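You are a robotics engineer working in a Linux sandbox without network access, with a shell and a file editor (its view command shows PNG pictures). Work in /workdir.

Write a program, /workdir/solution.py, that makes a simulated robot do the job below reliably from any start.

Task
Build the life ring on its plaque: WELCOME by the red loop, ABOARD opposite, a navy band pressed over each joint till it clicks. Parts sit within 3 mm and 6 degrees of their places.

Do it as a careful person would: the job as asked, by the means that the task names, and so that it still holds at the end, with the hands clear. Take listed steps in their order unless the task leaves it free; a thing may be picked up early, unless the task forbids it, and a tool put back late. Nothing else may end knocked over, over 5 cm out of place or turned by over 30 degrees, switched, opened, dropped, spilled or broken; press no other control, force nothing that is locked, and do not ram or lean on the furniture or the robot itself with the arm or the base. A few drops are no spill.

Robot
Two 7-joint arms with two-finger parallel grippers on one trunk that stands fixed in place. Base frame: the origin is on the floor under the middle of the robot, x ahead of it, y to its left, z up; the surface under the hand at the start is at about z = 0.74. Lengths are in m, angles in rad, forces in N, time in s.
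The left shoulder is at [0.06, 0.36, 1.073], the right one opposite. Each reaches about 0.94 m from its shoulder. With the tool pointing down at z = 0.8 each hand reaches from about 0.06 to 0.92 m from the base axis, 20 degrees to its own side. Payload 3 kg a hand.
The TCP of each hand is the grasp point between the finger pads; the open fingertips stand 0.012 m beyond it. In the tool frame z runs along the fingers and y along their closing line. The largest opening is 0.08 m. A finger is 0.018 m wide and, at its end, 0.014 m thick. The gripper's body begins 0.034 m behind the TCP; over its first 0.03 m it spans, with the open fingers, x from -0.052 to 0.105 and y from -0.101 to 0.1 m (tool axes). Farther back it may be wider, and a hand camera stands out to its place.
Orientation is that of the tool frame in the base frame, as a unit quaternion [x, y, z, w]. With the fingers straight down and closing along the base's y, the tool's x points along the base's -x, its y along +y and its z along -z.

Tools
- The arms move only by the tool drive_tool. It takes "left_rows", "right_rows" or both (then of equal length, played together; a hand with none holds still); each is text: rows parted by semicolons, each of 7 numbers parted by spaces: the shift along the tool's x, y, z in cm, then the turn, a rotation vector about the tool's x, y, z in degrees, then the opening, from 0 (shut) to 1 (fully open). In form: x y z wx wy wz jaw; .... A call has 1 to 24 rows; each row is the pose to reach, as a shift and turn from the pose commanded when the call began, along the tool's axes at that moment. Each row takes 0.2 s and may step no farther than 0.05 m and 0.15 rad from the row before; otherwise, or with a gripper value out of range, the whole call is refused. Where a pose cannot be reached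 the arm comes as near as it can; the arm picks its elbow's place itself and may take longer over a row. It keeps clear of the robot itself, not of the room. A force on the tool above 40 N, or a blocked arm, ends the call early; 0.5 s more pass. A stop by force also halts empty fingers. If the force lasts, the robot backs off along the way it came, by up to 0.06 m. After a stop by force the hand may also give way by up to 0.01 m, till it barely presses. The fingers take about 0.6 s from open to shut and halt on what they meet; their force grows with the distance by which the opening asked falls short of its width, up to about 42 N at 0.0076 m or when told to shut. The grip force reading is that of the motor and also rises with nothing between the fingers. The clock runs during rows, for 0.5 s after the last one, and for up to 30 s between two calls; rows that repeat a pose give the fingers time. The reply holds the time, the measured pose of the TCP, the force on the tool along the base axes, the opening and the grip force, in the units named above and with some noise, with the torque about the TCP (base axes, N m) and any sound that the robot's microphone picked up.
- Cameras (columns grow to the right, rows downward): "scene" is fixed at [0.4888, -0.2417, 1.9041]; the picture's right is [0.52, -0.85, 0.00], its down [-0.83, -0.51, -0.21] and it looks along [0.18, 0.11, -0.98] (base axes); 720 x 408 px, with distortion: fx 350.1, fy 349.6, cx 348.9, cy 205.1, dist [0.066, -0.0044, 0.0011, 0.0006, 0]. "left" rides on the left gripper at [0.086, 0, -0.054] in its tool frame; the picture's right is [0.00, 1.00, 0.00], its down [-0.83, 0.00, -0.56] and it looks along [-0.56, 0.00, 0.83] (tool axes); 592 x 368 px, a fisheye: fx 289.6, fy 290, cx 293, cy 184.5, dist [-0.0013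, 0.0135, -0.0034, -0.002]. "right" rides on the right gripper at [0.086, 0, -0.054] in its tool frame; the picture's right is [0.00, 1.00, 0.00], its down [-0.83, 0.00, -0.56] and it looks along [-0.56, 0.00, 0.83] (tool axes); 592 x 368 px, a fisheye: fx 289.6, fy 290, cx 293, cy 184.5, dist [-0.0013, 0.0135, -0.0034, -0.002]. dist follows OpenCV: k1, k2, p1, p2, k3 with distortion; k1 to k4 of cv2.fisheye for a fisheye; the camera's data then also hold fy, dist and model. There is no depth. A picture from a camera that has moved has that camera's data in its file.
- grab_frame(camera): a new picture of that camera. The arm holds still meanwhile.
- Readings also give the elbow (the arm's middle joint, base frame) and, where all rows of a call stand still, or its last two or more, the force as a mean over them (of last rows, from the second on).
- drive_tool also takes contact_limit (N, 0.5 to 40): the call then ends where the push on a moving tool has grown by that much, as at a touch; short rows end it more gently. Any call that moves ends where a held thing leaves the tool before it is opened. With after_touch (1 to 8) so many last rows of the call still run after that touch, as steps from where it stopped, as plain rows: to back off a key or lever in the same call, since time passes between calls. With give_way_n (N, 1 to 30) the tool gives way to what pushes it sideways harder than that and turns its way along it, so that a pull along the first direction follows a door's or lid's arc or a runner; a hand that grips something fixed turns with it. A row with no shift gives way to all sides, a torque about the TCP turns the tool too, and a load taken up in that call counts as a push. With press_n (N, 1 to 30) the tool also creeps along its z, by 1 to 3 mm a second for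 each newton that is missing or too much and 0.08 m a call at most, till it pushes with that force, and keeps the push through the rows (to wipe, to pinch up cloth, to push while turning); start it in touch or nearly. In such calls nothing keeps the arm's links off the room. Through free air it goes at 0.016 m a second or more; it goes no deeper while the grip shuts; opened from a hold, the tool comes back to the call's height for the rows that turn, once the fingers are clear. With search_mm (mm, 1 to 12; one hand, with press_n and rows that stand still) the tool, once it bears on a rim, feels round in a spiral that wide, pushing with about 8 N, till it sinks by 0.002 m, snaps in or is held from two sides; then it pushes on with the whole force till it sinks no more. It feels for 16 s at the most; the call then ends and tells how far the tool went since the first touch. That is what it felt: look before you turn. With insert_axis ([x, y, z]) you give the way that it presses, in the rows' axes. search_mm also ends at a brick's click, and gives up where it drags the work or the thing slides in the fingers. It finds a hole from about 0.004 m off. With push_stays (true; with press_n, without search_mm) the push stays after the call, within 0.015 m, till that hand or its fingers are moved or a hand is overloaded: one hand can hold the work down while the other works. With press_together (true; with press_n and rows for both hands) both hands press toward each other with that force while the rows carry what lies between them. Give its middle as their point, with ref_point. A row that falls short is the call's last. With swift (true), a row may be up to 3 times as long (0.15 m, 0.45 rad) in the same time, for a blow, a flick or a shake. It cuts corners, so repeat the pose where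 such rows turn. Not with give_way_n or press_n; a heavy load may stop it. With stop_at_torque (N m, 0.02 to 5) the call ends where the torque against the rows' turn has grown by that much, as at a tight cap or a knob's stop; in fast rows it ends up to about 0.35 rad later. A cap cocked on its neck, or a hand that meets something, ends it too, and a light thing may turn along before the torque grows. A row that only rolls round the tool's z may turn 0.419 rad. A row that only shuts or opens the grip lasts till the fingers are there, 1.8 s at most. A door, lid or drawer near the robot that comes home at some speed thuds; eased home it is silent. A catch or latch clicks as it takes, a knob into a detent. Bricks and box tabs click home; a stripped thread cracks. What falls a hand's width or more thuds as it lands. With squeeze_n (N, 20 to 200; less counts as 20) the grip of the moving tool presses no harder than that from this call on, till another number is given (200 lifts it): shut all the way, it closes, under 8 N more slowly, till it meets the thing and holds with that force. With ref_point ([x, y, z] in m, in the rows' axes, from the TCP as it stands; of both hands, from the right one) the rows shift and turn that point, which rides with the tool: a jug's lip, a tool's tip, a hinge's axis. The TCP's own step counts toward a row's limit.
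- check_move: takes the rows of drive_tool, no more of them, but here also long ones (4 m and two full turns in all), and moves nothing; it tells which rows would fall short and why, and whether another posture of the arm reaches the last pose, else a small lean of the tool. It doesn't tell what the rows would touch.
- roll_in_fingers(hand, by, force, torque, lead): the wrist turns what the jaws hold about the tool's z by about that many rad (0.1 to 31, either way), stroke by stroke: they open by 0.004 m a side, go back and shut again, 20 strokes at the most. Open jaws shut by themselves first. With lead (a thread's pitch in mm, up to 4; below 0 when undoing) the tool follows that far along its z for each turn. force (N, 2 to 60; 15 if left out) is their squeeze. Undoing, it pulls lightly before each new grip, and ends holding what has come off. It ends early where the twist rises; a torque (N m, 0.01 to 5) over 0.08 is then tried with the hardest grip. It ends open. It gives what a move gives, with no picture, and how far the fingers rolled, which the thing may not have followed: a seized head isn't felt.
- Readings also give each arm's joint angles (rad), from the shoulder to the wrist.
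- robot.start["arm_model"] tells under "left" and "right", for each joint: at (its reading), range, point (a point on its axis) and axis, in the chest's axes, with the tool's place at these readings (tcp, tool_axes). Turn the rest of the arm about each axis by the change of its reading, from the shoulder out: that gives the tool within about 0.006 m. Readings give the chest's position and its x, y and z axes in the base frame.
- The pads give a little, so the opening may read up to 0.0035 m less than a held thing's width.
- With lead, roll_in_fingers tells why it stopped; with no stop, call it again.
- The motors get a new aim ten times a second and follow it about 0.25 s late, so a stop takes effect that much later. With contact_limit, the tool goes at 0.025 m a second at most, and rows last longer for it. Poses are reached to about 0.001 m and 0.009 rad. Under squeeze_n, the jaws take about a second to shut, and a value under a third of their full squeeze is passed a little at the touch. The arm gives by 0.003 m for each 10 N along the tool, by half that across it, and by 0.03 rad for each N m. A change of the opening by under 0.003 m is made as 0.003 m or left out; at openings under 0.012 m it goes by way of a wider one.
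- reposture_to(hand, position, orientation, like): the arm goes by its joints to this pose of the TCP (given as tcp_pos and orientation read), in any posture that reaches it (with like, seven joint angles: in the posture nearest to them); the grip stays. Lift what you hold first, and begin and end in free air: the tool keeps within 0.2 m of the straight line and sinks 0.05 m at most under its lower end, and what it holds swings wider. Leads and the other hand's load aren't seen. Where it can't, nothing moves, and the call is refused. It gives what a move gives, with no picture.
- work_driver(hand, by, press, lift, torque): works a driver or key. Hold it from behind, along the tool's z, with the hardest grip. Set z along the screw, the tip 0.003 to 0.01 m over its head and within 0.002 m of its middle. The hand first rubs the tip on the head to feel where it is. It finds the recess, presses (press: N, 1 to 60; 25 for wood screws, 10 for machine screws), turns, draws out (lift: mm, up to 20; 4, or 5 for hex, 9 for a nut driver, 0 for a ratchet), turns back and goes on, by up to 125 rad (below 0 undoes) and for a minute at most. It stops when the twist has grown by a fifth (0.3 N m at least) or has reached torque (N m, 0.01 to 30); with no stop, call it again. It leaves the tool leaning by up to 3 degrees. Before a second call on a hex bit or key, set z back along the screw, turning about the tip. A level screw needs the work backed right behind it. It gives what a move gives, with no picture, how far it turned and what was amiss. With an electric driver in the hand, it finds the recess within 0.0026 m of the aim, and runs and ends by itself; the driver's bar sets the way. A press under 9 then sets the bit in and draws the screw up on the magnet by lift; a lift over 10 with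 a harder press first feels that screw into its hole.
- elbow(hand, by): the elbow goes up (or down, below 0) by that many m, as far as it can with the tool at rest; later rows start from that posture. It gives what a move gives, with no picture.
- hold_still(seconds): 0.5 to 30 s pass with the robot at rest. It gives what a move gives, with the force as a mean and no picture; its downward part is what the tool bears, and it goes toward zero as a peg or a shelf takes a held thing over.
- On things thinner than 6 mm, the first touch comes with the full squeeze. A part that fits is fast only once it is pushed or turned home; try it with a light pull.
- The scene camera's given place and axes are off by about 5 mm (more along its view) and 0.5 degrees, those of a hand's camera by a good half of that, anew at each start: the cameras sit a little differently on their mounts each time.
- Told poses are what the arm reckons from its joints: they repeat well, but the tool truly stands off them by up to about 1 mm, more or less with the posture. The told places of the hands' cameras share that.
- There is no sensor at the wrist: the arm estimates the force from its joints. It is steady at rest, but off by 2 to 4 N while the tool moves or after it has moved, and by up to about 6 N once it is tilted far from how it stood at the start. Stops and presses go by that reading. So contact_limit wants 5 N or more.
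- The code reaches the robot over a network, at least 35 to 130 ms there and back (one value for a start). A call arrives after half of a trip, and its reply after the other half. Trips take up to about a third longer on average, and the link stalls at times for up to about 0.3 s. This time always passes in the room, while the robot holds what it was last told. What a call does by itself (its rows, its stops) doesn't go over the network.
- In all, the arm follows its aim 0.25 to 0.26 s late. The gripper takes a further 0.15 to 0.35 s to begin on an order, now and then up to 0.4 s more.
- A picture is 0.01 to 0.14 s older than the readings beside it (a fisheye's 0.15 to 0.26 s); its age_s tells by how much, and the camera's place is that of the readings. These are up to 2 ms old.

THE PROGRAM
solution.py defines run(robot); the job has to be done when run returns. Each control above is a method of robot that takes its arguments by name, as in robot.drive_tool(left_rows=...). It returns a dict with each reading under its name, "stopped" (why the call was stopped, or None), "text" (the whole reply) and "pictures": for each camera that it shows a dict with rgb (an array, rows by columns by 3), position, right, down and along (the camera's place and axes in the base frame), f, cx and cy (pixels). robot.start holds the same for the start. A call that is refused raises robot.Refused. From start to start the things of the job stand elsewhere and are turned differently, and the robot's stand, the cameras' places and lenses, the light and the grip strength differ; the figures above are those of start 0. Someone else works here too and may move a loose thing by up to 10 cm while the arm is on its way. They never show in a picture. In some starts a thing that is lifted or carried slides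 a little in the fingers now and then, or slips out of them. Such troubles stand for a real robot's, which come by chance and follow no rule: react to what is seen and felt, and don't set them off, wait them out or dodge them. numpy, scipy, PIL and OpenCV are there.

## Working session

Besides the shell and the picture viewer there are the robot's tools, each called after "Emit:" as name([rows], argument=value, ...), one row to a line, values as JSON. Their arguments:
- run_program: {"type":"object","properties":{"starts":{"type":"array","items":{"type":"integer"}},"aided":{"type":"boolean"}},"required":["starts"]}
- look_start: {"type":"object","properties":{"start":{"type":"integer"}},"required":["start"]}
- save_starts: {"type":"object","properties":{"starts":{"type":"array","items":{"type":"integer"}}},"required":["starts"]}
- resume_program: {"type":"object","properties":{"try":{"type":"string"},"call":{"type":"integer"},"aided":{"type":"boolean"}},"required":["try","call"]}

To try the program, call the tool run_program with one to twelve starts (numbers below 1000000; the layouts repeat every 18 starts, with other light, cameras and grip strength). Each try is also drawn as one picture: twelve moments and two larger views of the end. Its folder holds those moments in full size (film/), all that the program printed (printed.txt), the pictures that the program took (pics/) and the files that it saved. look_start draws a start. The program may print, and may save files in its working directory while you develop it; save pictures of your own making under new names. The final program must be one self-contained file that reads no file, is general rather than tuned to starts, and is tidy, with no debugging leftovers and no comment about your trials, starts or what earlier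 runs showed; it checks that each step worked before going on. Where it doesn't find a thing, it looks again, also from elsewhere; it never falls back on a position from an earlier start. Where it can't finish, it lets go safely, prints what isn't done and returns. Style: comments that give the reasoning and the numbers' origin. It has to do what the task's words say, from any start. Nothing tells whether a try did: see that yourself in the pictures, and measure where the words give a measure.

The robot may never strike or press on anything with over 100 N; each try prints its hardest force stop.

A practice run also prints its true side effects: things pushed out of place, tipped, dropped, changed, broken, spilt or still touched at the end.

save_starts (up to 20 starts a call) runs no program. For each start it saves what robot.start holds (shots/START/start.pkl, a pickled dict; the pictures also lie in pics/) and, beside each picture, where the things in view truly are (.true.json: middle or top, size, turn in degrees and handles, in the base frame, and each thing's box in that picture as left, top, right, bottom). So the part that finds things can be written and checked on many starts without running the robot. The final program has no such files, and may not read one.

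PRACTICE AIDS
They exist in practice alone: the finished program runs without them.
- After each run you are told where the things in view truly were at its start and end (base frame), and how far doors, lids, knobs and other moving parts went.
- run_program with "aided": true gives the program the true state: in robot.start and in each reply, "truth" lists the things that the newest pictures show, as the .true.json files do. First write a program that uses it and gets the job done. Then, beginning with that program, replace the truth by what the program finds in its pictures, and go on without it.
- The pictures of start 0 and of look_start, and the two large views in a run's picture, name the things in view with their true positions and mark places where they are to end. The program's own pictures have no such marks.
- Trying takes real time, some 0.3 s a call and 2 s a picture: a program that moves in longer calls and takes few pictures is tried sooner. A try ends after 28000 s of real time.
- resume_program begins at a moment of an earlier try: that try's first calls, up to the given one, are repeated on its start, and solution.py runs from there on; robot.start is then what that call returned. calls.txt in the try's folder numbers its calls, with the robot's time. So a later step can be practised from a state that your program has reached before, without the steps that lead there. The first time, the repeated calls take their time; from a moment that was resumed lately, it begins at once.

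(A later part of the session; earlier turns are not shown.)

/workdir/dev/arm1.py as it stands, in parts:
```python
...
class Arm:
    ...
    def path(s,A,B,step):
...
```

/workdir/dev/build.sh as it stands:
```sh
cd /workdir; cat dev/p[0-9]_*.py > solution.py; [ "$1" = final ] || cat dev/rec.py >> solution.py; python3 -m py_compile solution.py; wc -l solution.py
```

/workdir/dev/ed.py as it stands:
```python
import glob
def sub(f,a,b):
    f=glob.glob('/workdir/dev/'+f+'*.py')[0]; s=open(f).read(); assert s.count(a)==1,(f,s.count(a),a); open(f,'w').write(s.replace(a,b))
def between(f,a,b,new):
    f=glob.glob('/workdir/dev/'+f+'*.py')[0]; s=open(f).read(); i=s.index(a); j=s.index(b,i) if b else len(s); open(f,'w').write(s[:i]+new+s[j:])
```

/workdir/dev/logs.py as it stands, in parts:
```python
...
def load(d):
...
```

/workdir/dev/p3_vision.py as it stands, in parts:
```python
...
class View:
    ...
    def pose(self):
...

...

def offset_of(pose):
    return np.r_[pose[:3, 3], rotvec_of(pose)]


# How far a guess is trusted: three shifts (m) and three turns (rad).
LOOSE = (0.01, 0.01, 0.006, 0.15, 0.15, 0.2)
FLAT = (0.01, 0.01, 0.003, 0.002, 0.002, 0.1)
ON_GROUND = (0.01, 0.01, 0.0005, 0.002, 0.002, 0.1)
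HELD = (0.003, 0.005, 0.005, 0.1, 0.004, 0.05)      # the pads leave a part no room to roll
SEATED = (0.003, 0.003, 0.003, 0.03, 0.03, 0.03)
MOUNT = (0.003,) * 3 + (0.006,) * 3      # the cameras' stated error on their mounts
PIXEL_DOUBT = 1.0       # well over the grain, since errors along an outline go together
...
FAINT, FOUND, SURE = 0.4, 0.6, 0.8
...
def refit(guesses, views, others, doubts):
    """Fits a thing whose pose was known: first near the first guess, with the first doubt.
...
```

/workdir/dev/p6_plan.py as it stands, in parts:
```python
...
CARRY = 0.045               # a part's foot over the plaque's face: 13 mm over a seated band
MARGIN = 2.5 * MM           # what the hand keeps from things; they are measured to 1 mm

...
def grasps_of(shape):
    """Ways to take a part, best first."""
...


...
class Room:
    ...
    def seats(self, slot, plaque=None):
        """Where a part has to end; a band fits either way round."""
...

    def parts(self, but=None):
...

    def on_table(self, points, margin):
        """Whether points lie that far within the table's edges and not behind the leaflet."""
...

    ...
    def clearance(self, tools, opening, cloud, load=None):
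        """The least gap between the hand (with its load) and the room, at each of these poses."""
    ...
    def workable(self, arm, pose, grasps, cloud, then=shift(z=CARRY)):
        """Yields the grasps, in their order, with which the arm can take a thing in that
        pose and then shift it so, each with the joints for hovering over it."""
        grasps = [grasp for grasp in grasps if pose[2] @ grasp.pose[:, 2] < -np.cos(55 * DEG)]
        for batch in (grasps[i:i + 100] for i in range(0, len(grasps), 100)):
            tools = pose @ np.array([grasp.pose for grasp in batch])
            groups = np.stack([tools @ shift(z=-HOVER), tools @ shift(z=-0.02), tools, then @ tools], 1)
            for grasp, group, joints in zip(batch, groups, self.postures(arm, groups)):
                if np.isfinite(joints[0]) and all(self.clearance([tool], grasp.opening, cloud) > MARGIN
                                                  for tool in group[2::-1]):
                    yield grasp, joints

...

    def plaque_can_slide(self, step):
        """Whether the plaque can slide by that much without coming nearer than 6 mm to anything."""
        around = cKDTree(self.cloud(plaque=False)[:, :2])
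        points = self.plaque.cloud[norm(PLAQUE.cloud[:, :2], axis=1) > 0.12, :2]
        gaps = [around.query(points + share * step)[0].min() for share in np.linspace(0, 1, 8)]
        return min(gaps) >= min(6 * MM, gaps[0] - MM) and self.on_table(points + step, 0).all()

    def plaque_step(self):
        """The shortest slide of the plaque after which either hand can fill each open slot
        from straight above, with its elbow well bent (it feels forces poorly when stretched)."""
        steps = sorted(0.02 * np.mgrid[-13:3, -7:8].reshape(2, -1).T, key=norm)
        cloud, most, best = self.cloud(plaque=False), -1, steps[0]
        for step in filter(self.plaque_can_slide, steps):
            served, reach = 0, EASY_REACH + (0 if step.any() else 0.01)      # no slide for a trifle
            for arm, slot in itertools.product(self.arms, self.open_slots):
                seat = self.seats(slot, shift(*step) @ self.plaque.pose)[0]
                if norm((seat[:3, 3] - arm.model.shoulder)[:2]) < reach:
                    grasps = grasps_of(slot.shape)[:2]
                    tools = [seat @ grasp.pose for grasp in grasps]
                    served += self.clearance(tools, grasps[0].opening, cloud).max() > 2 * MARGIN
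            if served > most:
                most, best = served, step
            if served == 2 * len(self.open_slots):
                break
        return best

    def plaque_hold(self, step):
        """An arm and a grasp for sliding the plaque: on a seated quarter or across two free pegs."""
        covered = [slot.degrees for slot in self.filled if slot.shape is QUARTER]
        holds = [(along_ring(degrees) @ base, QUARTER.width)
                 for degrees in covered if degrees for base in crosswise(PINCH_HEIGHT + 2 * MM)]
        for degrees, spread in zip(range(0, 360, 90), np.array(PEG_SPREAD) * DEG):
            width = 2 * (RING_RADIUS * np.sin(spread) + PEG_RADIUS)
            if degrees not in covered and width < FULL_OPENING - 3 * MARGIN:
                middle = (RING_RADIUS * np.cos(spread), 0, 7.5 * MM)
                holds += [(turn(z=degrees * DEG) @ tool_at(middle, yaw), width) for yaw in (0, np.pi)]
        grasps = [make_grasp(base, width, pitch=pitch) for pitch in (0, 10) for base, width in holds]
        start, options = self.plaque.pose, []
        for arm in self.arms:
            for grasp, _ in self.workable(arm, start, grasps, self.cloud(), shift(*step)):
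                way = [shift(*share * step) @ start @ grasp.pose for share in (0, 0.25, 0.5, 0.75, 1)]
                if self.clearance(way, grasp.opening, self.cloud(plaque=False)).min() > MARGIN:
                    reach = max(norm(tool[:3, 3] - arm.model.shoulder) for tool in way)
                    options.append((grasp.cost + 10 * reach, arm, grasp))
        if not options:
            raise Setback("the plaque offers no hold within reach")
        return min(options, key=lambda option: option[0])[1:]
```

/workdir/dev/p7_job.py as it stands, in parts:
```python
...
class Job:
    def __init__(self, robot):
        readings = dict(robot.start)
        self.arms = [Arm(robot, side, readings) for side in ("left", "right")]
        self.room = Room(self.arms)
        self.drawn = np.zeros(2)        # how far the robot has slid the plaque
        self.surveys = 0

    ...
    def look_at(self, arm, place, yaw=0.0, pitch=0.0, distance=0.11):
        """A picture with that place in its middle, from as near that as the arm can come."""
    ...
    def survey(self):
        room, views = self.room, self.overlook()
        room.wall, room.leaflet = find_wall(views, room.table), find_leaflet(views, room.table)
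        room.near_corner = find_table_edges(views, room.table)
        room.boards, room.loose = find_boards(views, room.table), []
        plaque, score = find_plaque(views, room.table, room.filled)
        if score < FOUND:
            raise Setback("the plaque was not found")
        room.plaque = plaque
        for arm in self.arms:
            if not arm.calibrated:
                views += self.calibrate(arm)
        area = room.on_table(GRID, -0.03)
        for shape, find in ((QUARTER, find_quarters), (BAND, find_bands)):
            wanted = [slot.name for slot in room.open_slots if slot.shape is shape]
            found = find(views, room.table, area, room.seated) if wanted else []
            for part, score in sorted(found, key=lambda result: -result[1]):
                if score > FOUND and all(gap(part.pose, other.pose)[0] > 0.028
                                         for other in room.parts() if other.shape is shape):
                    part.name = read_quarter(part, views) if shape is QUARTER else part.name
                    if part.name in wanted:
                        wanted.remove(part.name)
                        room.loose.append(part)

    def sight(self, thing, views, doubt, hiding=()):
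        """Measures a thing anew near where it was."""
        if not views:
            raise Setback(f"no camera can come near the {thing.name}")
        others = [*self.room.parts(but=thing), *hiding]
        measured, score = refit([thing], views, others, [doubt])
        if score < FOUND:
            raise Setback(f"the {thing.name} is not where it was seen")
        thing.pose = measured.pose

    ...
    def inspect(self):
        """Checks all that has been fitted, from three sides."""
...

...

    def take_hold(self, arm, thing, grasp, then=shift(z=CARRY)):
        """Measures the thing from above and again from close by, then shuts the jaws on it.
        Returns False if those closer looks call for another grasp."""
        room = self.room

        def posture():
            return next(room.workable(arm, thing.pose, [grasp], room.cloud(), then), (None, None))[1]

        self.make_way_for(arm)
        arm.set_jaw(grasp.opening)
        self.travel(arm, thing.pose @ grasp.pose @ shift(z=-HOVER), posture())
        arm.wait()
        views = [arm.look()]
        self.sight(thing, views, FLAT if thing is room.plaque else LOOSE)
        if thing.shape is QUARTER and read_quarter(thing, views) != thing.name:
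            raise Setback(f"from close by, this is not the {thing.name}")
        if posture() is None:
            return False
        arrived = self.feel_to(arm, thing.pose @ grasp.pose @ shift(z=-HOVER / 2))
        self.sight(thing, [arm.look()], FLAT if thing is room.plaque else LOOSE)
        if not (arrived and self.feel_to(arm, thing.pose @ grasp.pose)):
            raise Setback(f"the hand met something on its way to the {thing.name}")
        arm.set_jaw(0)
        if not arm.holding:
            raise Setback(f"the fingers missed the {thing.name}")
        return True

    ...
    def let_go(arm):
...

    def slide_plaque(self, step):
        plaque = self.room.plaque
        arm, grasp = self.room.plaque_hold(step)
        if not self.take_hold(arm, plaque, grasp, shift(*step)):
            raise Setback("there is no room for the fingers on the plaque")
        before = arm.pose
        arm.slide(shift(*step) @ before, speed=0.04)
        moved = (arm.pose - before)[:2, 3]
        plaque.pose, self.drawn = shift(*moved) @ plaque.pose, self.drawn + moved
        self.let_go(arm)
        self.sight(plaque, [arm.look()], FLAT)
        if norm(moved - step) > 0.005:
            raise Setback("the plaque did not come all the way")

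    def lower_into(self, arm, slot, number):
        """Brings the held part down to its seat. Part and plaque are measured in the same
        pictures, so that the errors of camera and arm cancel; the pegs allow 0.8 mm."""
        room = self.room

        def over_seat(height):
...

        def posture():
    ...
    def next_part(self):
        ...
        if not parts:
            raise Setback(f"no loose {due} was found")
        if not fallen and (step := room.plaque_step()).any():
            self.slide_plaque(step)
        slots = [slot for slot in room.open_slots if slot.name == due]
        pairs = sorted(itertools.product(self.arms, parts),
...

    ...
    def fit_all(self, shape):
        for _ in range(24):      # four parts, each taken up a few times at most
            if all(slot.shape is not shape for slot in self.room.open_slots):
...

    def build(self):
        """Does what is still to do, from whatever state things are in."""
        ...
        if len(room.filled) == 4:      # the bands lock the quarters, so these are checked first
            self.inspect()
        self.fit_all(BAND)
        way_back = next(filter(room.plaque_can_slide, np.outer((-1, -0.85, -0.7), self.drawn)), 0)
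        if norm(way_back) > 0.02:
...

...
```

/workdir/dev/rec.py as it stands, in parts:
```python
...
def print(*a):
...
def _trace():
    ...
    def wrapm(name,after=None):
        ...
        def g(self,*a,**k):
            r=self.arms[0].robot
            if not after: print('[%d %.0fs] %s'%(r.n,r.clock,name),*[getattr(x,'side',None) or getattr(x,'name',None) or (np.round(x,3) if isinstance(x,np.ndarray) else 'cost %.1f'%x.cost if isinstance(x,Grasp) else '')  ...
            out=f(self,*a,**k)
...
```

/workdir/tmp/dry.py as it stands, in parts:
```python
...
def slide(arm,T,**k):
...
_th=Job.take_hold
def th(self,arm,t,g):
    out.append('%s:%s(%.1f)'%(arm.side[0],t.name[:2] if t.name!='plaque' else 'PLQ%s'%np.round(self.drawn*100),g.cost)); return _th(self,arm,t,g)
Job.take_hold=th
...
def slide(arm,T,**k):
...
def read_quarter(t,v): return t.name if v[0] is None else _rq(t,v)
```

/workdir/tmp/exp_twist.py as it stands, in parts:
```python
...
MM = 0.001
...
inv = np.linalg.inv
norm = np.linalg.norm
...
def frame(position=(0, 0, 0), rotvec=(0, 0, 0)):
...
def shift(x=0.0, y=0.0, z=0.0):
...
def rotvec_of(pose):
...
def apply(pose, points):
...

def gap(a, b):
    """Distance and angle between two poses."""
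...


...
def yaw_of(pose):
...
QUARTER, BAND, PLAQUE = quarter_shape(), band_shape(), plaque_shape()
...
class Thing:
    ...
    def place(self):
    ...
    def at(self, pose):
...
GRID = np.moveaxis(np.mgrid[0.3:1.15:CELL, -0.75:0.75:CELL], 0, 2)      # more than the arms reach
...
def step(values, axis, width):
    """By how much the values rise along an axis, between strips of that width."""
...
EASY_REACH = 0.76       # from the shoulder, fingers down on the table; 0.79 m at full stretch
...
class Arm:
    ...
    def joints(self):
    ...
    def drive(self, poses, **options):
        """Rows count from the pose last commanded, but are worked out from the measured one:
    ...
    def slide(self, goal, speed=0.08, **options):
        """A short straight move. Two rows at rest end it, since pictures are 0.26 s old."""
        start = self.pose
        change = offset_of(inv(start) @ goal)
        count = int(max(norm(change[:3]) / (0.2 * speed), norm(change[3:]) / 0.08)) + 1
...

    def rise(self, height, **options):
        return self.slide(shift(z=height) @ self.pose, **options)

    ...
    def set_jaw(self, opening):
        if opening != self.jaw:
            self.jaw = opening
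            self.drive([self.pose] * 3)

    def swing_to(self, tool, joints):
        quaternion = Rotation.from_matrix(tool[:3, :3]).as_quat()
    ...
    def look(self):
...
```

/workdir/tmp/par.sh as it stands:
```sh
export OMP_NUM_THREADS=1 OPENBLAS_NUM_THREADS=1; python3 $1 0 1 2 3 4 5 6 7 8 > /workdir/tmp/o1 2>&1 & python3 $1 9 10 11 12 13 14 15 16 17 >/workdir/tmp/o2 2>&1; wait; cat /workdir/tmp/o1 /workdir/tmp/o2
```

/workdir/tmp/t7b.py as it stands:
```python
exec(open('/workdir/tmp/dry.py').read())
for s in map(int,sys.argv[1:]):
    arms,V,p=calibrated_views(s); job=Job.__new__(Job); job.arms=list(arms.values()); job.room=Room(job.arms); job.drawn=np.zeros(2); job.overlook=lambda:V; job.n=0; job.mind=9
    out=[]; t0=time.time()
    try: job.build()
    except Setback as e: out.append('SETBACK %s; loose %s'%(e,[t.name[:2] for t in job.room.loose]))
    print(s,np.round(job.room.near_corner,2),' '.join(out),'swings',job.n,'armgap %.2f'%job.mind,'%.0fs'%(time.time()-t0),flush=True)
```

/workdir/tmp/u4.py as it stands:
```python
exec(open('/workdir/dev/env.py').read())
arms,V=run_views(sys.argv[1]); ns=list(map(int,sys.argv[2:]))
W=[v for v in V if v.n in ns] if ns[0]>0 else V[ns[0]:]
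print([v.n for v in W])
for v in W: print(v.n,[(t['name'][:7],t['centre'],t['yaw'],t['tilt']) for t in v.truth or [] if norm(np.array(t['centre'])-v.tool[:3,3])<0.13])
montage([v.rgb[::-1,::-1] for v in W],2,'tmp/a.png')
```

```bash
cd /workdir && grep -n -B6 -A4 -i 'force\|40' runs/013_start17/trace.txt | grep -v '^--' | grep -i -B6 -A3 'drive_tool\] stopped.*[^H] $\|reposture' | cut -c1-220 | head -30; grep -B1 '^T .* w ' runs/013_start17/trace.txt | grep refit | cut -c1-80
```

```text
69-[195 282s] set_down right
70-  [197 286s drive_tool] stopped in row 5 (right hand): TOUCH 
71:    refit plain q 0.99 d=[-0.0, 0.3, 0.6, 0.2, 0.1, -0.4] [549.7, -329.9, 740.4] [-0.1, 0.2, 59.6]
72-[202 292s] take_hold right plain quarter cost 8.7
73:    refit plain q 0.94 d=[0.1, -0.0, -0.2, -0.3, -0.4, -0.2] [549.8, -329.8, 740.2] [0.3, -0.1, 59.4]
74:    refit plain q 0.84 d=[0.5, 0.1, -0.1, 0.3, -0.4, -0.0] [550.0, -329.3, 740.0] [0.7, 0.2, 59.4]
75:  [210 305s drive_tool] stopped in row 1 (right hand): the force on the tool passed its limit at 40 N (the readings are from after the stop) 
76-    refit plain q(held) 0.74 d=[-2.4, -7.0, -0.9, 0.5, 0.1, -2.0] 
77-T 28 -28 -24 0 w 0.0442 0.0442 from shut [-2.4, -7.0, -0.9, 0.5, 0.1, -2.0] [0]
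78-[212 306s] set_down right
    refit plain q(held) 0.98 d=[-3.7, -2.9, -2.7, 2.1, 0.0, -1.8] 
    refit plain q(held) 1.00 d=[-3.9, 6.4, -0.6, -0.2, -0.0, 5.5] 
    refit plain q(held) 0.80 d=[-1.7, -9.5, 7.7, -10.4, 0.6, -1.4] 
    refit plain q(held) 0.90 d=[1.1, -5.1, 0.0, 0.3, 0.0, -1.5] 
    refit plain q(held) 1.00 d=[0.6, 4.7, -1.1, -0.2, 0.1, 1.9] 
    refit plain q(held) 0.95 d=[2.7, 2.0, -0.8, -0.0, -0.0, 3.0] 
    refit plain q(held) 1.00 d=[0.7, -0.1, 0.7, -0.3, 0.0, 0.3] 
    refit plain q(held) 0.74 d=[-2.4, -7.0, -0.9, 0.5, 0.1, -2.0] 
    refit plain q(held) 1.00 d=[1.6, 0.1, 0.2, -0.0, -8.9, -0.1] 
    refit plain q(held) 1.00 d=[0.6, -0.2, -0.9, 1.0, -0.0, -0.4] 
```

```bash
cd /workdir && cat > tmp/calls.py <<'E'
exec(open('/workdir/dev/env.py').read())
L=load(glob.glob('/workdir/runs/'+sys.argv[1])[0])
for i in range(int(sys.argv[2]),min(len(L),int(sys.argv[3])+1)):
    n,k,r=L[i]
    if isinstance(r,str): print(i,n,r)
    elif n=='grab_frame': print(i,'pic',k['camera'])
    elif n!='hold_still':
        sd='left' if 'left_rows' in k or k.get('hand')=='left' else 'right'
        print(i,n[:5],sd[0],r[sd+'_tcp_pos'],r[sd+'_width'],r[sd+'_grasp_force'],r.get(sd+'_mean force',r[sd+'_contact_force']),[x for x in k if x in('press_n','search_mm','contact_limit')],(r['stopped'] or '')[:70],r.get('heard',''))
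E
python3 tmp/calls.py '013*' 206 216; grep -B2 '^T 28 -28 36' runs/013_start17/trace.txt | head -1; grep -A1 '^T 28 -28 36' runs/013_start17/trace.txt | tail -1
```

```text
206 pic right
207 drive r [0.4919, -0.33, 0.7899] 0.08 0.2 [1.74, 0.46, 1.66] ['contact_limit']  
208 pic right
209 drive r [0.506, -0.3235, 0.7585] 0.08 0.1 [-1.23, 1.45, 0.74] ['contact_limit']  
210 drive r [0.5057, -0.3236, 0.7589] 0.0442 28.1 [-1.44, 1.34, 2.04] [] stopped in row 1 (right hand): the force on the tool passed its limit  
211 drive r [0.506, -0.324, 0.8183] 0.0442 28.1 [0.73, 1.33, -2.16] []  
212 pic right
213 repos r [0.5011, -0.3456, 0.8035] 0.0442 28.4 [-1.4, 1.0, -3.1] []  
214 drive r [0.5008, -0.3453, 0.7591] 0.0442 28.0 [-1.21, 1.76, -0.61] ['contact_limit']  
215 drive r [0.5008, -0.3453, 0.7591] 0.0582 0.1 [-1.11, 1.89, -0.91] []  
216 drive r [0.4759, -0.3598, 0.8223] 0.0582 0.1 [1.91, 0.91, 0.17] []  
    refit plain q 1.00 d=[0.3, 0.2, -0.1, 0.7, -0.4, -0.1] [549.8, -330.5, 740.2] [0.1, 0.4, -0.2]
[120 182s] set_down right
```

```bash
cd /workdir && python3 tmp/u4.py '013*' 120 212
```

```text
[120, 212]
120 [('plain r', [0.563, -0.332, 0.812], -62.0, 0)]
212 [('plain r', [0.556, -0.322, 0.814], -5.0, 0)]
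```

View /workdir/tmp/a.png

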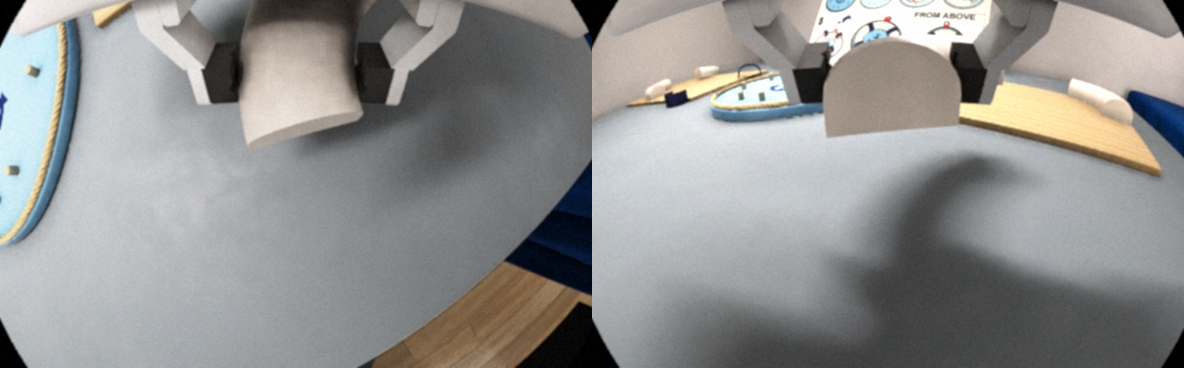

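```bash
cd /workdir && cat > tmp/e.py <<'E'
import sys; sys.path.insert(0,'dev')
from ed import *
sub('p5','''            self.jaw = opening
            self.drive([self.pose] * 3)
''','''            self.jaw = opening
            if not self.drive([self.pose] * 3):      # a stop may have halted the fingers
                self.drive([self.pose] * 3)
''')
sub('p6','then=shift(z=CARRY)):\n        """Yields','then=LIFT, margin=MARGIN):\n        """Yields')
sub('p6','''                if np.isfinite(joints[0]) and all(self.clearance([tool], grasp.opening, cloud) > MARGIN
                                                  for tool in group[2::-1]):
''','''                gaps = (self.clearance([tool], grasp.opening, cloud)[0] for tool in group[2::-1])
                if np.isfinite(joints[0]) and all(room > margin for room in gaps):
''')
sub('p6','''MARGIN = 2.5''','''LIFT = shift(z=CARRY)
MARGIN = 2.5''')
between('p6','    def plaque_can_slide','    def plaque_step','''    def plaque_can_slide(self, goal):
        """Whether the plaque can slide to that pose without coming within 6 mm of anything."""
        around = cKDTree(self.cloud(plaque=False)[:, :2])
        rim = PLAQUE.cloud[norm(PLAQUE.cloud[:, :2], axis=1) > 0.12]
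        way = [apply(pose, rim)[:, :2] for pose in between(self.plaque.pose, goal, 8)]
        gaps = [around.query(points)[0].min() for points in way]
        return min(gaps) >= min(6 * MM, gaps[0] - MM) and self.on_table(way[-1], 0).all()

''')
between('p6','    def plaque_step','    def plaque_hold','''    def handy_plaque_pose(self):
        """The nearest pose of the plaque in which either hand can fill each open slot from
        straight above, with its elbow well bent (it feels forces poorly when stretched)."""
        steps = sorted(0.02 * np.mgrid[-13:6, -7:8].reshape(2, -1).T, key=norm)[1:]
        goals = filter(self.plaque_can_slide, (shift(*step) @ self.plaque.pose for step in steps))
        cloud, most, best = self.cloud(plaque=False), -1, None
        for goal in itertools.chain([self.plaque.pose], goals):
            served, reach = 0, EASY_REACH + (0.01 if best is None else 0)      # no slide for a trifle
            for arm, slot in itertools.product(self.arms, self.open_slots):
                seat = self.seats(slot, goal)[0]
                if norm((seat[:3, 3] - arm.model.shoulder)[:2]) < reach:
                    grasps = grasps_of(slot.shape)[:2]
                    tools = [seat @ grasp.pose for grasp in grasps]
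                    served += self.clearance(tools, grasps[0].opening, cloud).max() > 2 * MARGIN
            if served > most:
                most, best = served, goal
            if served == 2 * len(self.open_slots):
                break
        return best

''')
sub('p6','def plaque_hold(self, step):','def plaque_hold(self, goal):')
sub('p6','''self.cloud(), shift(*step)):
                way = [shift(*share * step) @ start @ grasp.pose for share in (0, 0.25, 0.5, 0.75, 1)]
''','''self.cloud(), goal @ inv(start)):
                way = [pose @ grasp.pose for pose in between(start, goal, 5)]
''')
sub('p1','''def gap(a, b):''','''def offset_of(pose):
    return np.r_[pose[:3, 3], rotvec_of(pose)]


def between(start, goal, count):
    """Evenly spaced poses from start to goal, both included."""
    steps = np.linspace(np.zeros(6), offset_of(inv(start) @ goal), count)
    return [start @ frame(step[:3], step[3:]) for step in steps]


def gap(a, b):''')
sub('p3','''def offset_of(pose):
    return np.r_[pose[:3, 3], rotvec_of(pose)]


''','')
between('p5','        start = self.pose\n        change','    def rise','''        distance, angle = gap(self.pose, goal)
        count = min(int(max(distance / (0.2 * speed), angle / 0.08)) + 1, 22)
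        return self.drive(between(self.pose, goal, count + 1)[1:] + [goal, goal], **options)

''')
sub('p7','''        self.drawn = np.zeros(2)        # how far the robot has slid the plaque
''','''        self.home = None        # where the plaque stood before the robot first slid it
''')
sub('p7','grasp, then=shift(z=CARRY)):','grasp, then=LIFT):')
sub('p7','''            return next(room.workable(arm, thing.pose, [grasp], room.cloud(), then), (None, None))[1]
''','''            ways = room.workable(arm, thing.pose, [grasp], room.cloud(), then, MARGIN / 3)
            return next(ways, (None, None))[1]
''')
between('p7','    def slide_plaque','    def lower_into','''    def slide_plaque(self, goal):
        """Slides the plaque toward a pose. Round pegs roll between the pads by about a degree
        a centimetre and would drop out after 0.1 m, so one hold serves for 0.06 m at most."""
        plaque = self.room.plaque
        self.home = plaque.pose if self.home is None else self.home
        goal = between(plaque.pose, goal, int(gap(plaque.pose, goal)[0] / 0.061) + 2)[1]
        arm, grasp = self.room.plaque_hold(goal)
        move = goal @ inv(plaque.pose)
        if self.take_hold(arm, plaque, grasp, move):
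            hold = inv(arm.pose) @ plaque.pose
            arm.slide(move @ arm.pose, speed=0.04)
            plaque.pose = frame((arm.pose @ hold)[:3, 3], rotvec_of(goal))
            self.let_go(arm)
            self.sight(plaque, [arm.look()], FLAT)

''')
sub('p7','''        if not fallen and (step := room.plaque_step()).any():
            self.slide_plaque(step)
''','''        if not fallen and (goal := room.handy_plaque_pose()) is not room.plaque.pose:
            self.slide_plaque(goal)
            return
''')
sub('p7','for _ in range(24):      # four parts, each taken up a few times at most','for _ in range(30):      # a few slides of the plaque; four parts, each taken up a few times')
between('p7','        way_back = next(','        self.inspect()\n\n    def free_hands','''        self.put_plaque_back()
''')
sub('p7','''    def build(self):''','''    def put_plaque_back(self):
        """To where it stood, or as near there as it can come without touching anything."""
        room = self.room
        for _ in range(0 if self.home is None else 8):
            goals = filter(room.plaque_can_slide, between(self.home, room.plaque.pose, 12))
            goal = next(goals, room.plaque.pose)
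            if gap(goal, room.plaque.pose)[0] < 0.01:
                return
            self.slide_plaque(goal)

    def build(self):''')
between('p7','        area = room.on_table(GRID, -0.03)','    def sight(','''        self.find_parts(QUARTER, find_quarters, views)
        self.find_parts(BAND, find_bands, views)

    def find_parts(self, shape, find, views):
        """Lists the loose parts of one shape. What is doubtful from afar gets a closer look."""
        room = self.room
        wanted = [slot.name for slot in room.open_slots if slot.shape is shape]

        def is_new(part):
            return all(gap(part.pose, other.pose)[0] > 0.025
                       for other in room.parts() if other.shape is shape)

        found = find(views, room.table, room.on_table(GRID, -0.03), room.seated) if wanted else []
        for part, score in sorted(found, key=lambda result: -result[1]):
            if wanted and FAINT < score < SURE and is_new(part):
                arm = min(self.arms, key=lambda arm: norm(arm.model.shoulder - part.place))
                close = self.look_at(arm, part.place) + self.look_at(arm, part.place, -1.2)
                level = part.at(frame((*part.place[:2], room.table), (0, 0, yaw_of(part.pose))))
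                part, score = refit([part, level], close or views, room.parts(), [LOOSE])
                views = views + close
            if wanted and score > FOUND and is_new(part):
                part.name = read_quarter(part, views) if shape is QUARTER else part.name
                if part.name in wanted:
                    wanted.remove(part.name)
                    room.loose.append(part)

''')
sub('rec',"np.round(x,3) if isinstance(x,np.ndarray)","(P(x) if name=='slide_plaque' else '') if isinstance(x,np.ndarray)")
E
python3 tmp/e.py && sh dev/build.sh && python3 - <<'E'
import re
s=open('/workdir/tmp/dry.py').read()
s=s.replace("def th(self,arm,t,g):","def th(self,arm,t,g,*a):").replace("'PLQ%s'%np.round(self.drawn*100)","'PLQ'").replace("_th(self,arm,t,g)","_th(self,arm,t,g,*a)")
s+='''
_la=Job.look_at
def la(self,*a):
    r=_la(self,*a); out.append('L'); return []
Job.look_at=la
'''
open('/workdir/tmp/dry.py','w').write(s)
s=open('/workdir/tmp/t7b.py').read().replace("job.drawn=np.zeros(2)","job.home=None").replace("np.round(job.room.near_corner,2)","'home %.3f'%(0 if job.home is None else gap(job.home,job.room.plaque.pose)[0])")
open('/workdir/tmp/t7b.py','w').write(s)
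E
sh tmp/par.sh tmp/t7b.py | sed 's/(0.0)//g'
```

```text
1633 solution.py
0 home 0.000 r:PLQ r:PLQ !reach[ 0.78  0.54 -0.35  2.    0.29  0.65  1.81] l:WE l:AB(0.8) r:pl r:pl(0.8) L L L l:ba r:ba l:ba(0.7) r:ba(3.2) r:ba r:PLQ r:PLQ L L L swings 36 armgap 0.27 14s
1 home 0.000 r:PLQ r:PLQ r:PLQ l:WE(2.4) l:WE l:AB(1.8) r:pl r:pl(3.6) r:pl L L L l:ba r:ba l:ba r:ba(5.6) r:ba r:PLQ r:PLQ r:PLQ L L L swings 42 armgap 0.26 14s
2 home 0.000 L L L L L L L L l:PLQ l:WE l:AB r:pl r:pl L L L l:ba(1.1) r:ba(1.2) r:ba l:ba(2.0) l:ba l:PLQ L L L swings 40 armgap 0.18 16s
3 home 0.000 r:PLQ r:PLQ l:WE(2.4) l:WE l:AB r:pl r:pl L L L l:ba r:ba r:ba l:ba(1.1) r:PLQ r:PLQ L L L swings 35 armgap 0.26 13s
4 home 0.000 r:PLQ r:PLQ r:PLQ l:WE(0.8) l:AB r:pl r:pl(3.4) r:pl L L L l:ba r:ba r:ba l:ba(3.1) l:ba r:PLQ r:PLQ L L L swings 38 armgap 0.25 13s
5 home 0.000 l:PLQ l:WE l:AB r:pl r:pl L L L l:ba l:ba r:ba(2.0) r:ba r:ba(3.1) r:ba l:PLQ L L L swings 34 armgap 0.21 11s
6 home 0.000 L L L L l:PLQ r:PLQ l:WE(1.8) l:AB r:pl r:pl(0.8) L L L l:ba r:ba r:ba l:ba l:PLQ l:PLQ L L L swings 40 armgap 0.23 13s
7 home 0.000 l:PLQ l:WE l:AB r:pl r:pl L L L l:ba r:ba l:ba r:ba l:PLQ L L L swings 32 armgap 0.24 11s
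8 home 0.000 l:WE l:AB r:pl r:pl L L L l:ba r:ba l:ba r:ba L L L swings 28 armgap 0.19 10s
9 home 0.000 l:PLQ l:PLQ l:PLQ l:WE(0.8) l:AB r:pl r:pl L L L r:ba l:ba r:ba(4.0) r:ba l:ba(2.0) l:ba l:PLQ l:PLQ l:PLQ L L L swings 37 armgap 0.24 16s
10 home 0.000 r:PLQ r:PLQ l:WE l:AB r:pl r:pl L L L l:ba r:ba l:ba(2.0) l:ba r:ba(2.2) r:ba r:PLQ r:PLQ L L L swings 38 armgap 0.27 14s
11 home 0.000 L L L L L L l:PLQ !reach[ 1.04  0.56 -0.6   2.05  0.5   0.67  1.82] l:WE(0.8) l:AB r:pl r:pl L L L r:ba(0.4) l:ba r:ba l:ba l:PLQ L L L swings 37 armgap 0.22 16s
12 home 0.000 l:PLQ l:PLQ l:WE(0.8) l:AB r:pl r:pl L L L l:ba r:ba l:ba r:ba l:PLQ l:PLQ L L L swings 34 armgap 0.21 13s
13 home 0.000 l:PLQ l:PLQ l:PLQ l:WE(8.1) l:WE l:AB(0.8) r:pl r:pl(1.6) r:pl L L L l:ba r:ba r:ba l:ba l:PLQ l:PLQ l:PLQ L L L swings 37 armgap 0.24 16s
14 home 0.000 L L r:PLQ l:WE l:AB(3.6) l:AB(0.8) r:pl r:pl L L L l:ba(1.2) r:ba l:ba r:ba r:PLQ L L L swings 37 armgap 0.27 12s
15 home 0.000 L L L L l:PLQ l:PLQ l:WE(0.8) l:AB r:pl r:pl(1.6) L L L l:ba r:ba l:ba r:ba(0.7) l:PLQ l:PLQ L L L swings 43 armgap 0.25 13s
16 home 0.000 r:PLQ r:PLQ l:WE l:AB r:pl r:pl L L L r:ba l:ba l:ba(1.9) r:ba r:PLQ r:PLQ L L L swings 32 armgap 0.26 11s
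17 home 0.000 r:PLQ r:PLQ r:PLQ l:WE(1.6) l:AB r:pl r:pl(1.3) L L L r:ba l:ba(9.4) l:ba l:ba(2.2) l:ba r:ba(3.3) r:ba r:PLQ r:PLQ L L L swings 40 armgap 0.26 13s
```

Emit:
run_program(starts=[20,21,22,23,24,25])

```text
start 20: the program ran to its end; ended at 1350 s after 861 calls; force stops 0; side effects: none; picture: runs/014_start20/film.png
truly, at the start (base frame, m): round plaque middle [0.617, 0.066, 0.753], turned -87.0 degrees; welcome ring quarter middle [0.662, 0.473, 0.763], turned -118.0 degrees; aboard ring quarter middle [0.51, 0.479, 0.761], turned -120.0 degrees; plain ring quarter middle [0.692, -0.347, 0.763], turned -57.0 degrees; plain ring quarter middle [0.562, -0.349, 0.763], turned 89.0 degrees; navy band middle [0.755, 0.27, 0.761], turned -26.0 degrees; navy band middle [0.609, 0.254, 0.761], turned 61.0 degrees; navy band middle [0.74, -0.213, 0.765], turned 179.0 degrees; navy band middle [0.598, -0.141, 0.761], turned -84.0 degrees; life ring parts board middle [0.646, -0.303, 0.744], turned -94.0 degrees; life ring parts board middle [0.639, 0.399, 0.744], turned -93.0 degrees; leaflet middle [0.91, 0.065, 0.873], turned -90.0 degrees
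truly, at the end (base frame, m): round plaque middle [0.544, 0.096, 0.753], turned -90.0 degrees; welcome ring quarter middle [0.604, 0.096, 0.768], turned -90.0 degrees; aboard ring quarter middle [0.421, 0.324, 0.754], turned -75.0 degrees; plain ring quarter middle [0.526, 0.175, 0.768], turned 1.0 degrees; plain ring quarter middle [0.525, 0.018, 0.768], turned -178.0 degrees; navy band middle [0.755, 0.27, 0.761], turned -26.0 degrees; navy band middle [0.421, 0.26, 0.756], turned 106.0 degrees; navy band middle [0.461, -0.102, 0.756], turned -70.0 degrees; navy band middle [0.463, 0.033, 0.77], turned 1.0 degrees; life ring parts board middle [0.646, -0.303, 0.744], turned -94.0 degrees; life ring parts board middle [0.64, 0.399, 0.744], turned -93.0 degrees; shredded paper tuft middle [0.328, -0.716, 0.983], turned -60.0 degrees
Looking again: the plaque is not where it was seen.
Looking again: the band has left the fingers.
Looking again: the band has shifted in the fingers.
Looking again: the band does not go down into its place.
Looking again: drive_tool was refused: 35 is not a number from 1 to 30.
Looking again: the band has left the fingers.
Looking again: the band does not go down into its place.
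Looking again: the band has shifted in the fingers.
Looking again: the band has shifted in the fingers.
Looking again: the band does not go down into its place.
Looking again: the band has shifted in the fingers.
Looking again: the band does not go down into its place.
Looking again: the band has shifted in the fingers.
Not done: band at 45 degrees, band at 135 degrees, band at 315 degrees (the band has shifted in the fingers).

start 21: the program ran to its end; ended at 620 s after 404 calls; force stops 0; side effects: none; picture: runs/014_start21/film.png
truly, at the start (base frame, m): round plaque middle [0.667, -0.03, 0.753], turned 87.0 degrees; welcome ring quarter middle [0.867, 0.427, 0.763], turned -104.0 degrees; aboard ring quarter middle [0.676, 0.384, 0.763], turned -30.0 degrees; plain ring quarter middle [0.83, -0.505, 0.763], turned -21.0 degrees; plain ring quarter middle [0.673, -0.502, 0.763], turned 78.0 degrees; navy band middle [0.843, 0.164, 0.765], turned -167.0 degrees; navy band middle [0.66, 0.194, 0.761], turned -92.0 degrees; navy band middle [0.809, -0.363, 0.765], turned 0.0 degrees; navy band middle [0.687, -0.246, 0.761], turned -14.0 degrees; shredded paper tuft middle [0.478, -0.816, 0.983], turned -60.0 degrees; shredded paper tuft middle [0.399, -0.861, 0.983], turned -60.0 degrees; left small pail handle middle [0.497, -0.858, 0.929], turned to -0.0 degrees (shut 0.0, open 266.0); small tin pail middle [0.462, -0.878, 0.925], turned -60.0 degrees; shredded paper tuft middle [0.524, -0.895, 0.983], turned -60.0 degrees; shredded paper tuft middle [0.445, -0.94, 0.983], turned -60.0 degrees; life ring parts board middle [0.777, 0.289, 0.744], turned -90.0 degrees
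truly, at the end (base frame, m): round plaque middle [0.652, -0.033, 0.753], turned 96.0 degrees; welcome ring quarter middle [0.592, -0.038, 0.768], turned 96.0 degrees; aboard ring quarter middle [0.748, -0.024, 0.768], turned -83.0 degrees; plain ring quarter middle [0.662, 0.047, 0.768], turned 5.0 degrees; plain ring quarter middle [0.678, -0.11, 0.768], turned -176.0 degrees; navy band middle [0.725, 0.036, 0.77], turned -175.0 degrees; navy band middle [0.602, 0.025, 0.77], turned 96.0 degrees; navy band middle [0.739, -0.087, 0.77], turned 96.0 degrees; navy band middle [0.615, -0.098, 0.77], turned -176.0 degrees; life ring parts board middle [0.741, -0.407, 0.744], turned -86.0 degrees
truly, parts that move: left small pail handle turns from 0 (shut) to 266 (open) degrees: -0 at the start, -0 to -0 on the way, -0 at the end
Looking again: the plaque is not where it was seen.
The life ring is built: all four bands clicked and all parts were seen in place.

start 22: the program ran to its end; ended at 693 s after 457 calls; force stops 0; side effects: none; picture: runs/014_start22/film.png
truly, at the start (base frame, m): round plaque middle [0.752, -0.043, 0.753], turned -88.0 degrees; welcome ring quarter middle [0.858, 0.324, 0.763], turned -22.0 degrees; aboard ring quarter middle [0.667, 0.393, 0.763], turned 77.0 degrees; plain ring quarter middle [0.858, -0.469, 0.763], turned -99.0 degrees; plain ring quarter middle [0.693, -0.435, 0.763], turned -2.0 degrees; navy band middle [0.835, 0.192, 0.761], turned -83.0 degrees; navy band middle [0.677, 0.267, 0.765], turned -100.0 degrees; navy band middle [0.849, -0.264, 0.765], turned -44.0 degrees; navy band middle [0.723, -0.304, 0.765], turned 169.0 degrees; life ring parts board middle [0.803,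 -0.4, 0.744], turned -99.0 degrees; life ring parts board middle [0.756, 0.35, 0.744], turned -92.0 degrees
truly, at the end (base frame, m): round plaque middle [0.749, -0.032, 0.753], turned -84.0 degrees; welcome ring quarter middle [0.808, -0.025, 0.768], turned -85.0 degrees; aboard ring quarter middle [0.653, -0.044, 0.768], turned 94.0 degrees; plain ring quarter middle [0.722, 0.044, 0.768], turned 7.0 degrees; plain ring quarter middle [0.738, -0.113, 0.768], turned -173.0 degrees; navy band middle [0.786, 0.035, 0.77], turned -173.0 degrees; navy band middle [0.664, 0.019, 0.77], turned 94.0 degrees; navy band middle [0.797, -0.088, 0.77], turned 94.0 degrees; navy band middle [0.675, -0.104, 0.77], turned 7.0 degrees; life ring parts board middle [0.756, 0.35, 0.744], turned -92.0 degrees
Looking again: the plaque is not where it was seen.
The life ring is built: all four bands clicked and all parts were seen in place.

start 23: the program ran to its end; ended at 604 s after 393 calls; force stops 0; side effects: none; picture: runs/014_start23/film.png
truly, at the start (base frame, m): round plaque middle [0.647, 0.059, 0.753], turned -88.0 degrees; welcome ring quarter middle [0.78, 0.457, 0.763], turned 132.0 degrees; aboard ring quarter middle [0.599, 0.46, 0.763], turned 143.0 degrees; plain ring quarter middle [0.785, -0.372, 0.763], turned -125.0 degrees; plain ring quarter middle [0.603, -0.418, 0.763], turned -153.0 degrees; navy band middle [0.726, 0.325, 0.765], turned -58.0 degrees; navy band middle [0.582, 0.274, 0.761], turned 110.0 degrees; navy band middle [0.81, -0.187, 0.761], turned 161.0 degrees; navy band middle [0.596, -0.129, 0.761], turned -159.0 degrees; life ring parts board middle [0.699, -0.274, 0.744], turned -87.0 degrees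; life ring parts board middle [0.703, 0.418, 0.744], turned -93.0 degrees
truly, at the end (base frame, m): round plaque middle [0.643, 0.055, 0.753], turned -89.0 degrees; welcome ring quarter middle [0.703, 0.055, 0.768], turned -90.0 degrees; aboard ring quarter middle [0.547, 0.055, 0.768], turned 91.0 degrees; plain ring quarter middle [0.623, 0.134, 0.768], turned 1.0 degrees; plain ring quarter middle [0.625, -0.024, 0.768], turned 180.0 degrees; navy band middle [0.563, -0.006, 0.77], turned 0.0 degrees; navy band middle [0.562, 0.117, 0.77], turned 91.0 degrees; navy band middle [0.685, 0.118, 0.77], turned 0.0 degrees; navy band middle [0.687, -0.007, 0.77], turned -90.0 degrees; life ring parts board middle [0.699, -0.274, 0.744], turned -87.0 degrees; life ring parts board middle [0.703, 0.418, 0.744], turned -93.0 degrees; left small pail handle middle [0.397, -0.758, 0.929], turned to -0.0 degrees (shut 0.0, open 266.0)
truly, parts that move: left small pail handle turns from 0 (shut) to 266 (open) degrees: -0 at the start, -0 to -0 on the way, -0 at the end
Looking again: the WELCOME quarter has shifted in the fingers.
Looking again: the plain quarter has left the fingers.
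The life ring is built: all four bands clicked and all parts were seen in place.

start 24: the program ran to its end; ended at 792 s after 483 calls; force stops 0; side effects: none; picture: runs/014_start24/film.png
truly, at the start (base frame, m): round plaque middle [0.718, 0.03, 0.753], turned -77.0 degrees; welcome ring quarter middle [0.836, 0.519, 0.763], turned 45.0 degrees; aboard ring quarter middle [0.655, 0.471, 0.763], turned -49.0 degrees; plain ring quarter middle [0.839, -0.407, 0.761], turned 129.0 degrees; plain ring quarter middle [0.629, -0.44, 0.763], turned -94.0 degrees; navy band middle [0.749, 0.261, 0.765], turned -161.0 degrees; navy band middle [0.629, 0.276, 0.761], turned 146.0 degrees; navy band middle [0.706, -0.177, 0.761], turned -173.0 degrees; navy band middle [0.632, -0.183, 0.761], turned -177.0 degrees; life ring parts board middle [0.697, -0.329, 0.744], turned -83.0 degrees; life ring parts board middle [0.73, 0.369, 0.744], turned -89.0 degrees
truly, at the end (base frame, m): round plaque middle [0.714, 0.029, 0.753], turned -77.0 degrees; welcome ring quarter middle [0.772, 0.043, 0.768], turned -77.0 degrees; aboard ring quarter middle [0.621, 0.007, 0.768], turned 103.0 degrees; plain ring quarter middle [0.678, 0.101, 0.768], turned 14.0 degrees; plain ring quarter middle [0.713, -0.052, 0.768], turned -167.0 degrees; navy band middle [0.742, 0.1, 0.77], turned -166.0 degrees; navy band middle [0.623, 0.071, 0.77], turned 103.0 degrees; navy band middle [0.77, -0.021, 0.77], turned -78.0 degrees; navy band middle [0.649, -0.049, 0.77], turned 13.0 degrees; life ring parts board middle [0.697, -0.33, 0.744], turned -83.0 degrees; life ring parts board middle [0.73, 0.369, 0.744], turned -89.0 degrees
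truly, parts that move: left small pail handle turns from 0 (shut) to 266 (open) degrees: -0 at the start, -0 to -0 on the way, -0 at the end
Looking again: the WELCOME quarter has left the fingers.
Looking again: the left arm was stopped on its way.
Looking again: the WELCOME quarter has shifted in the fingers.
Looking again: the plain quarter has left the fingers.
The life ring is built: all four bands clicked and all parts were seen in place.

start 25: the program ran to its end; ended at 431 s after 290 calls; force stops 0; side effects: none; picture: runs/014_start25/film.png
truly, at the start (base frame, m): round plaque middle [0.699, 0.006, 0.753], turned -97.0 degrees; welcome ring quarter middle [0.792, 0.416, 0.763], turned -87.0 degrees; aboard ring quarter middle [0.655, 0.456, 0.763], turned 35.0 degrees; plain ring quarter middle [0.854, -0.447, 0.763], turned 81.0 degrees; plain ring quarter middle [0.673, -0.406, 0.763], turned 93.0 degrees; navy band middle [0.794, 0.261, 0.765], turned -132.0 degrees; navy band middle [0.642, 0.247, 0.765], turned -60.0 degrees; navy band middle [0.849, -0.304, 0.765], turned 108.0 degrees; navy band middle [0.715, -0.232, 0.765], turned -142.0 degrees; life ring parts board middle [0.729, 0.353, 0.744], turned -87.0 degrees; life ring parts board middle [0.754, -0.332, 0.744], turned -97.0 degrees
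truly, at the end (base frame, m): round plaque middle [0.695, 0.006, 0.753], turned -97.0 degrees; welcome ring quarter middle [0.754, -0.001, 0.768], turned -97.0 degrees; aboard ring quarter middle [0.6, 0.019, 0.768], turned 83.0 degrees; plain ring quarter middle [0.686, 0.086, 0.768], turned -7.0 degrees; plain ring quarter middle [0.666, -0.07, 0.768], turned 172.0 degrees; navy band middle [0.746, 0.062, 0.77], turned 173.0 degrees; navy band middle [0.624, 0.078, 0.77], turned 83.0 degrees; navy band middle [0.73, -0.06, 0.77], turned 82.0 degrees; navy band middle [0.607, -0.044, 0.77], turned -8.0 degrees; life ring parts board middle [0.729, 0.353, 0.744], turned -87.0 degrees; life ring parts board middle [0.754, -0.332, 0.744], turned -97.0 degrees
The life ring is built: all four bands clicked and all parts were seen in place.
```

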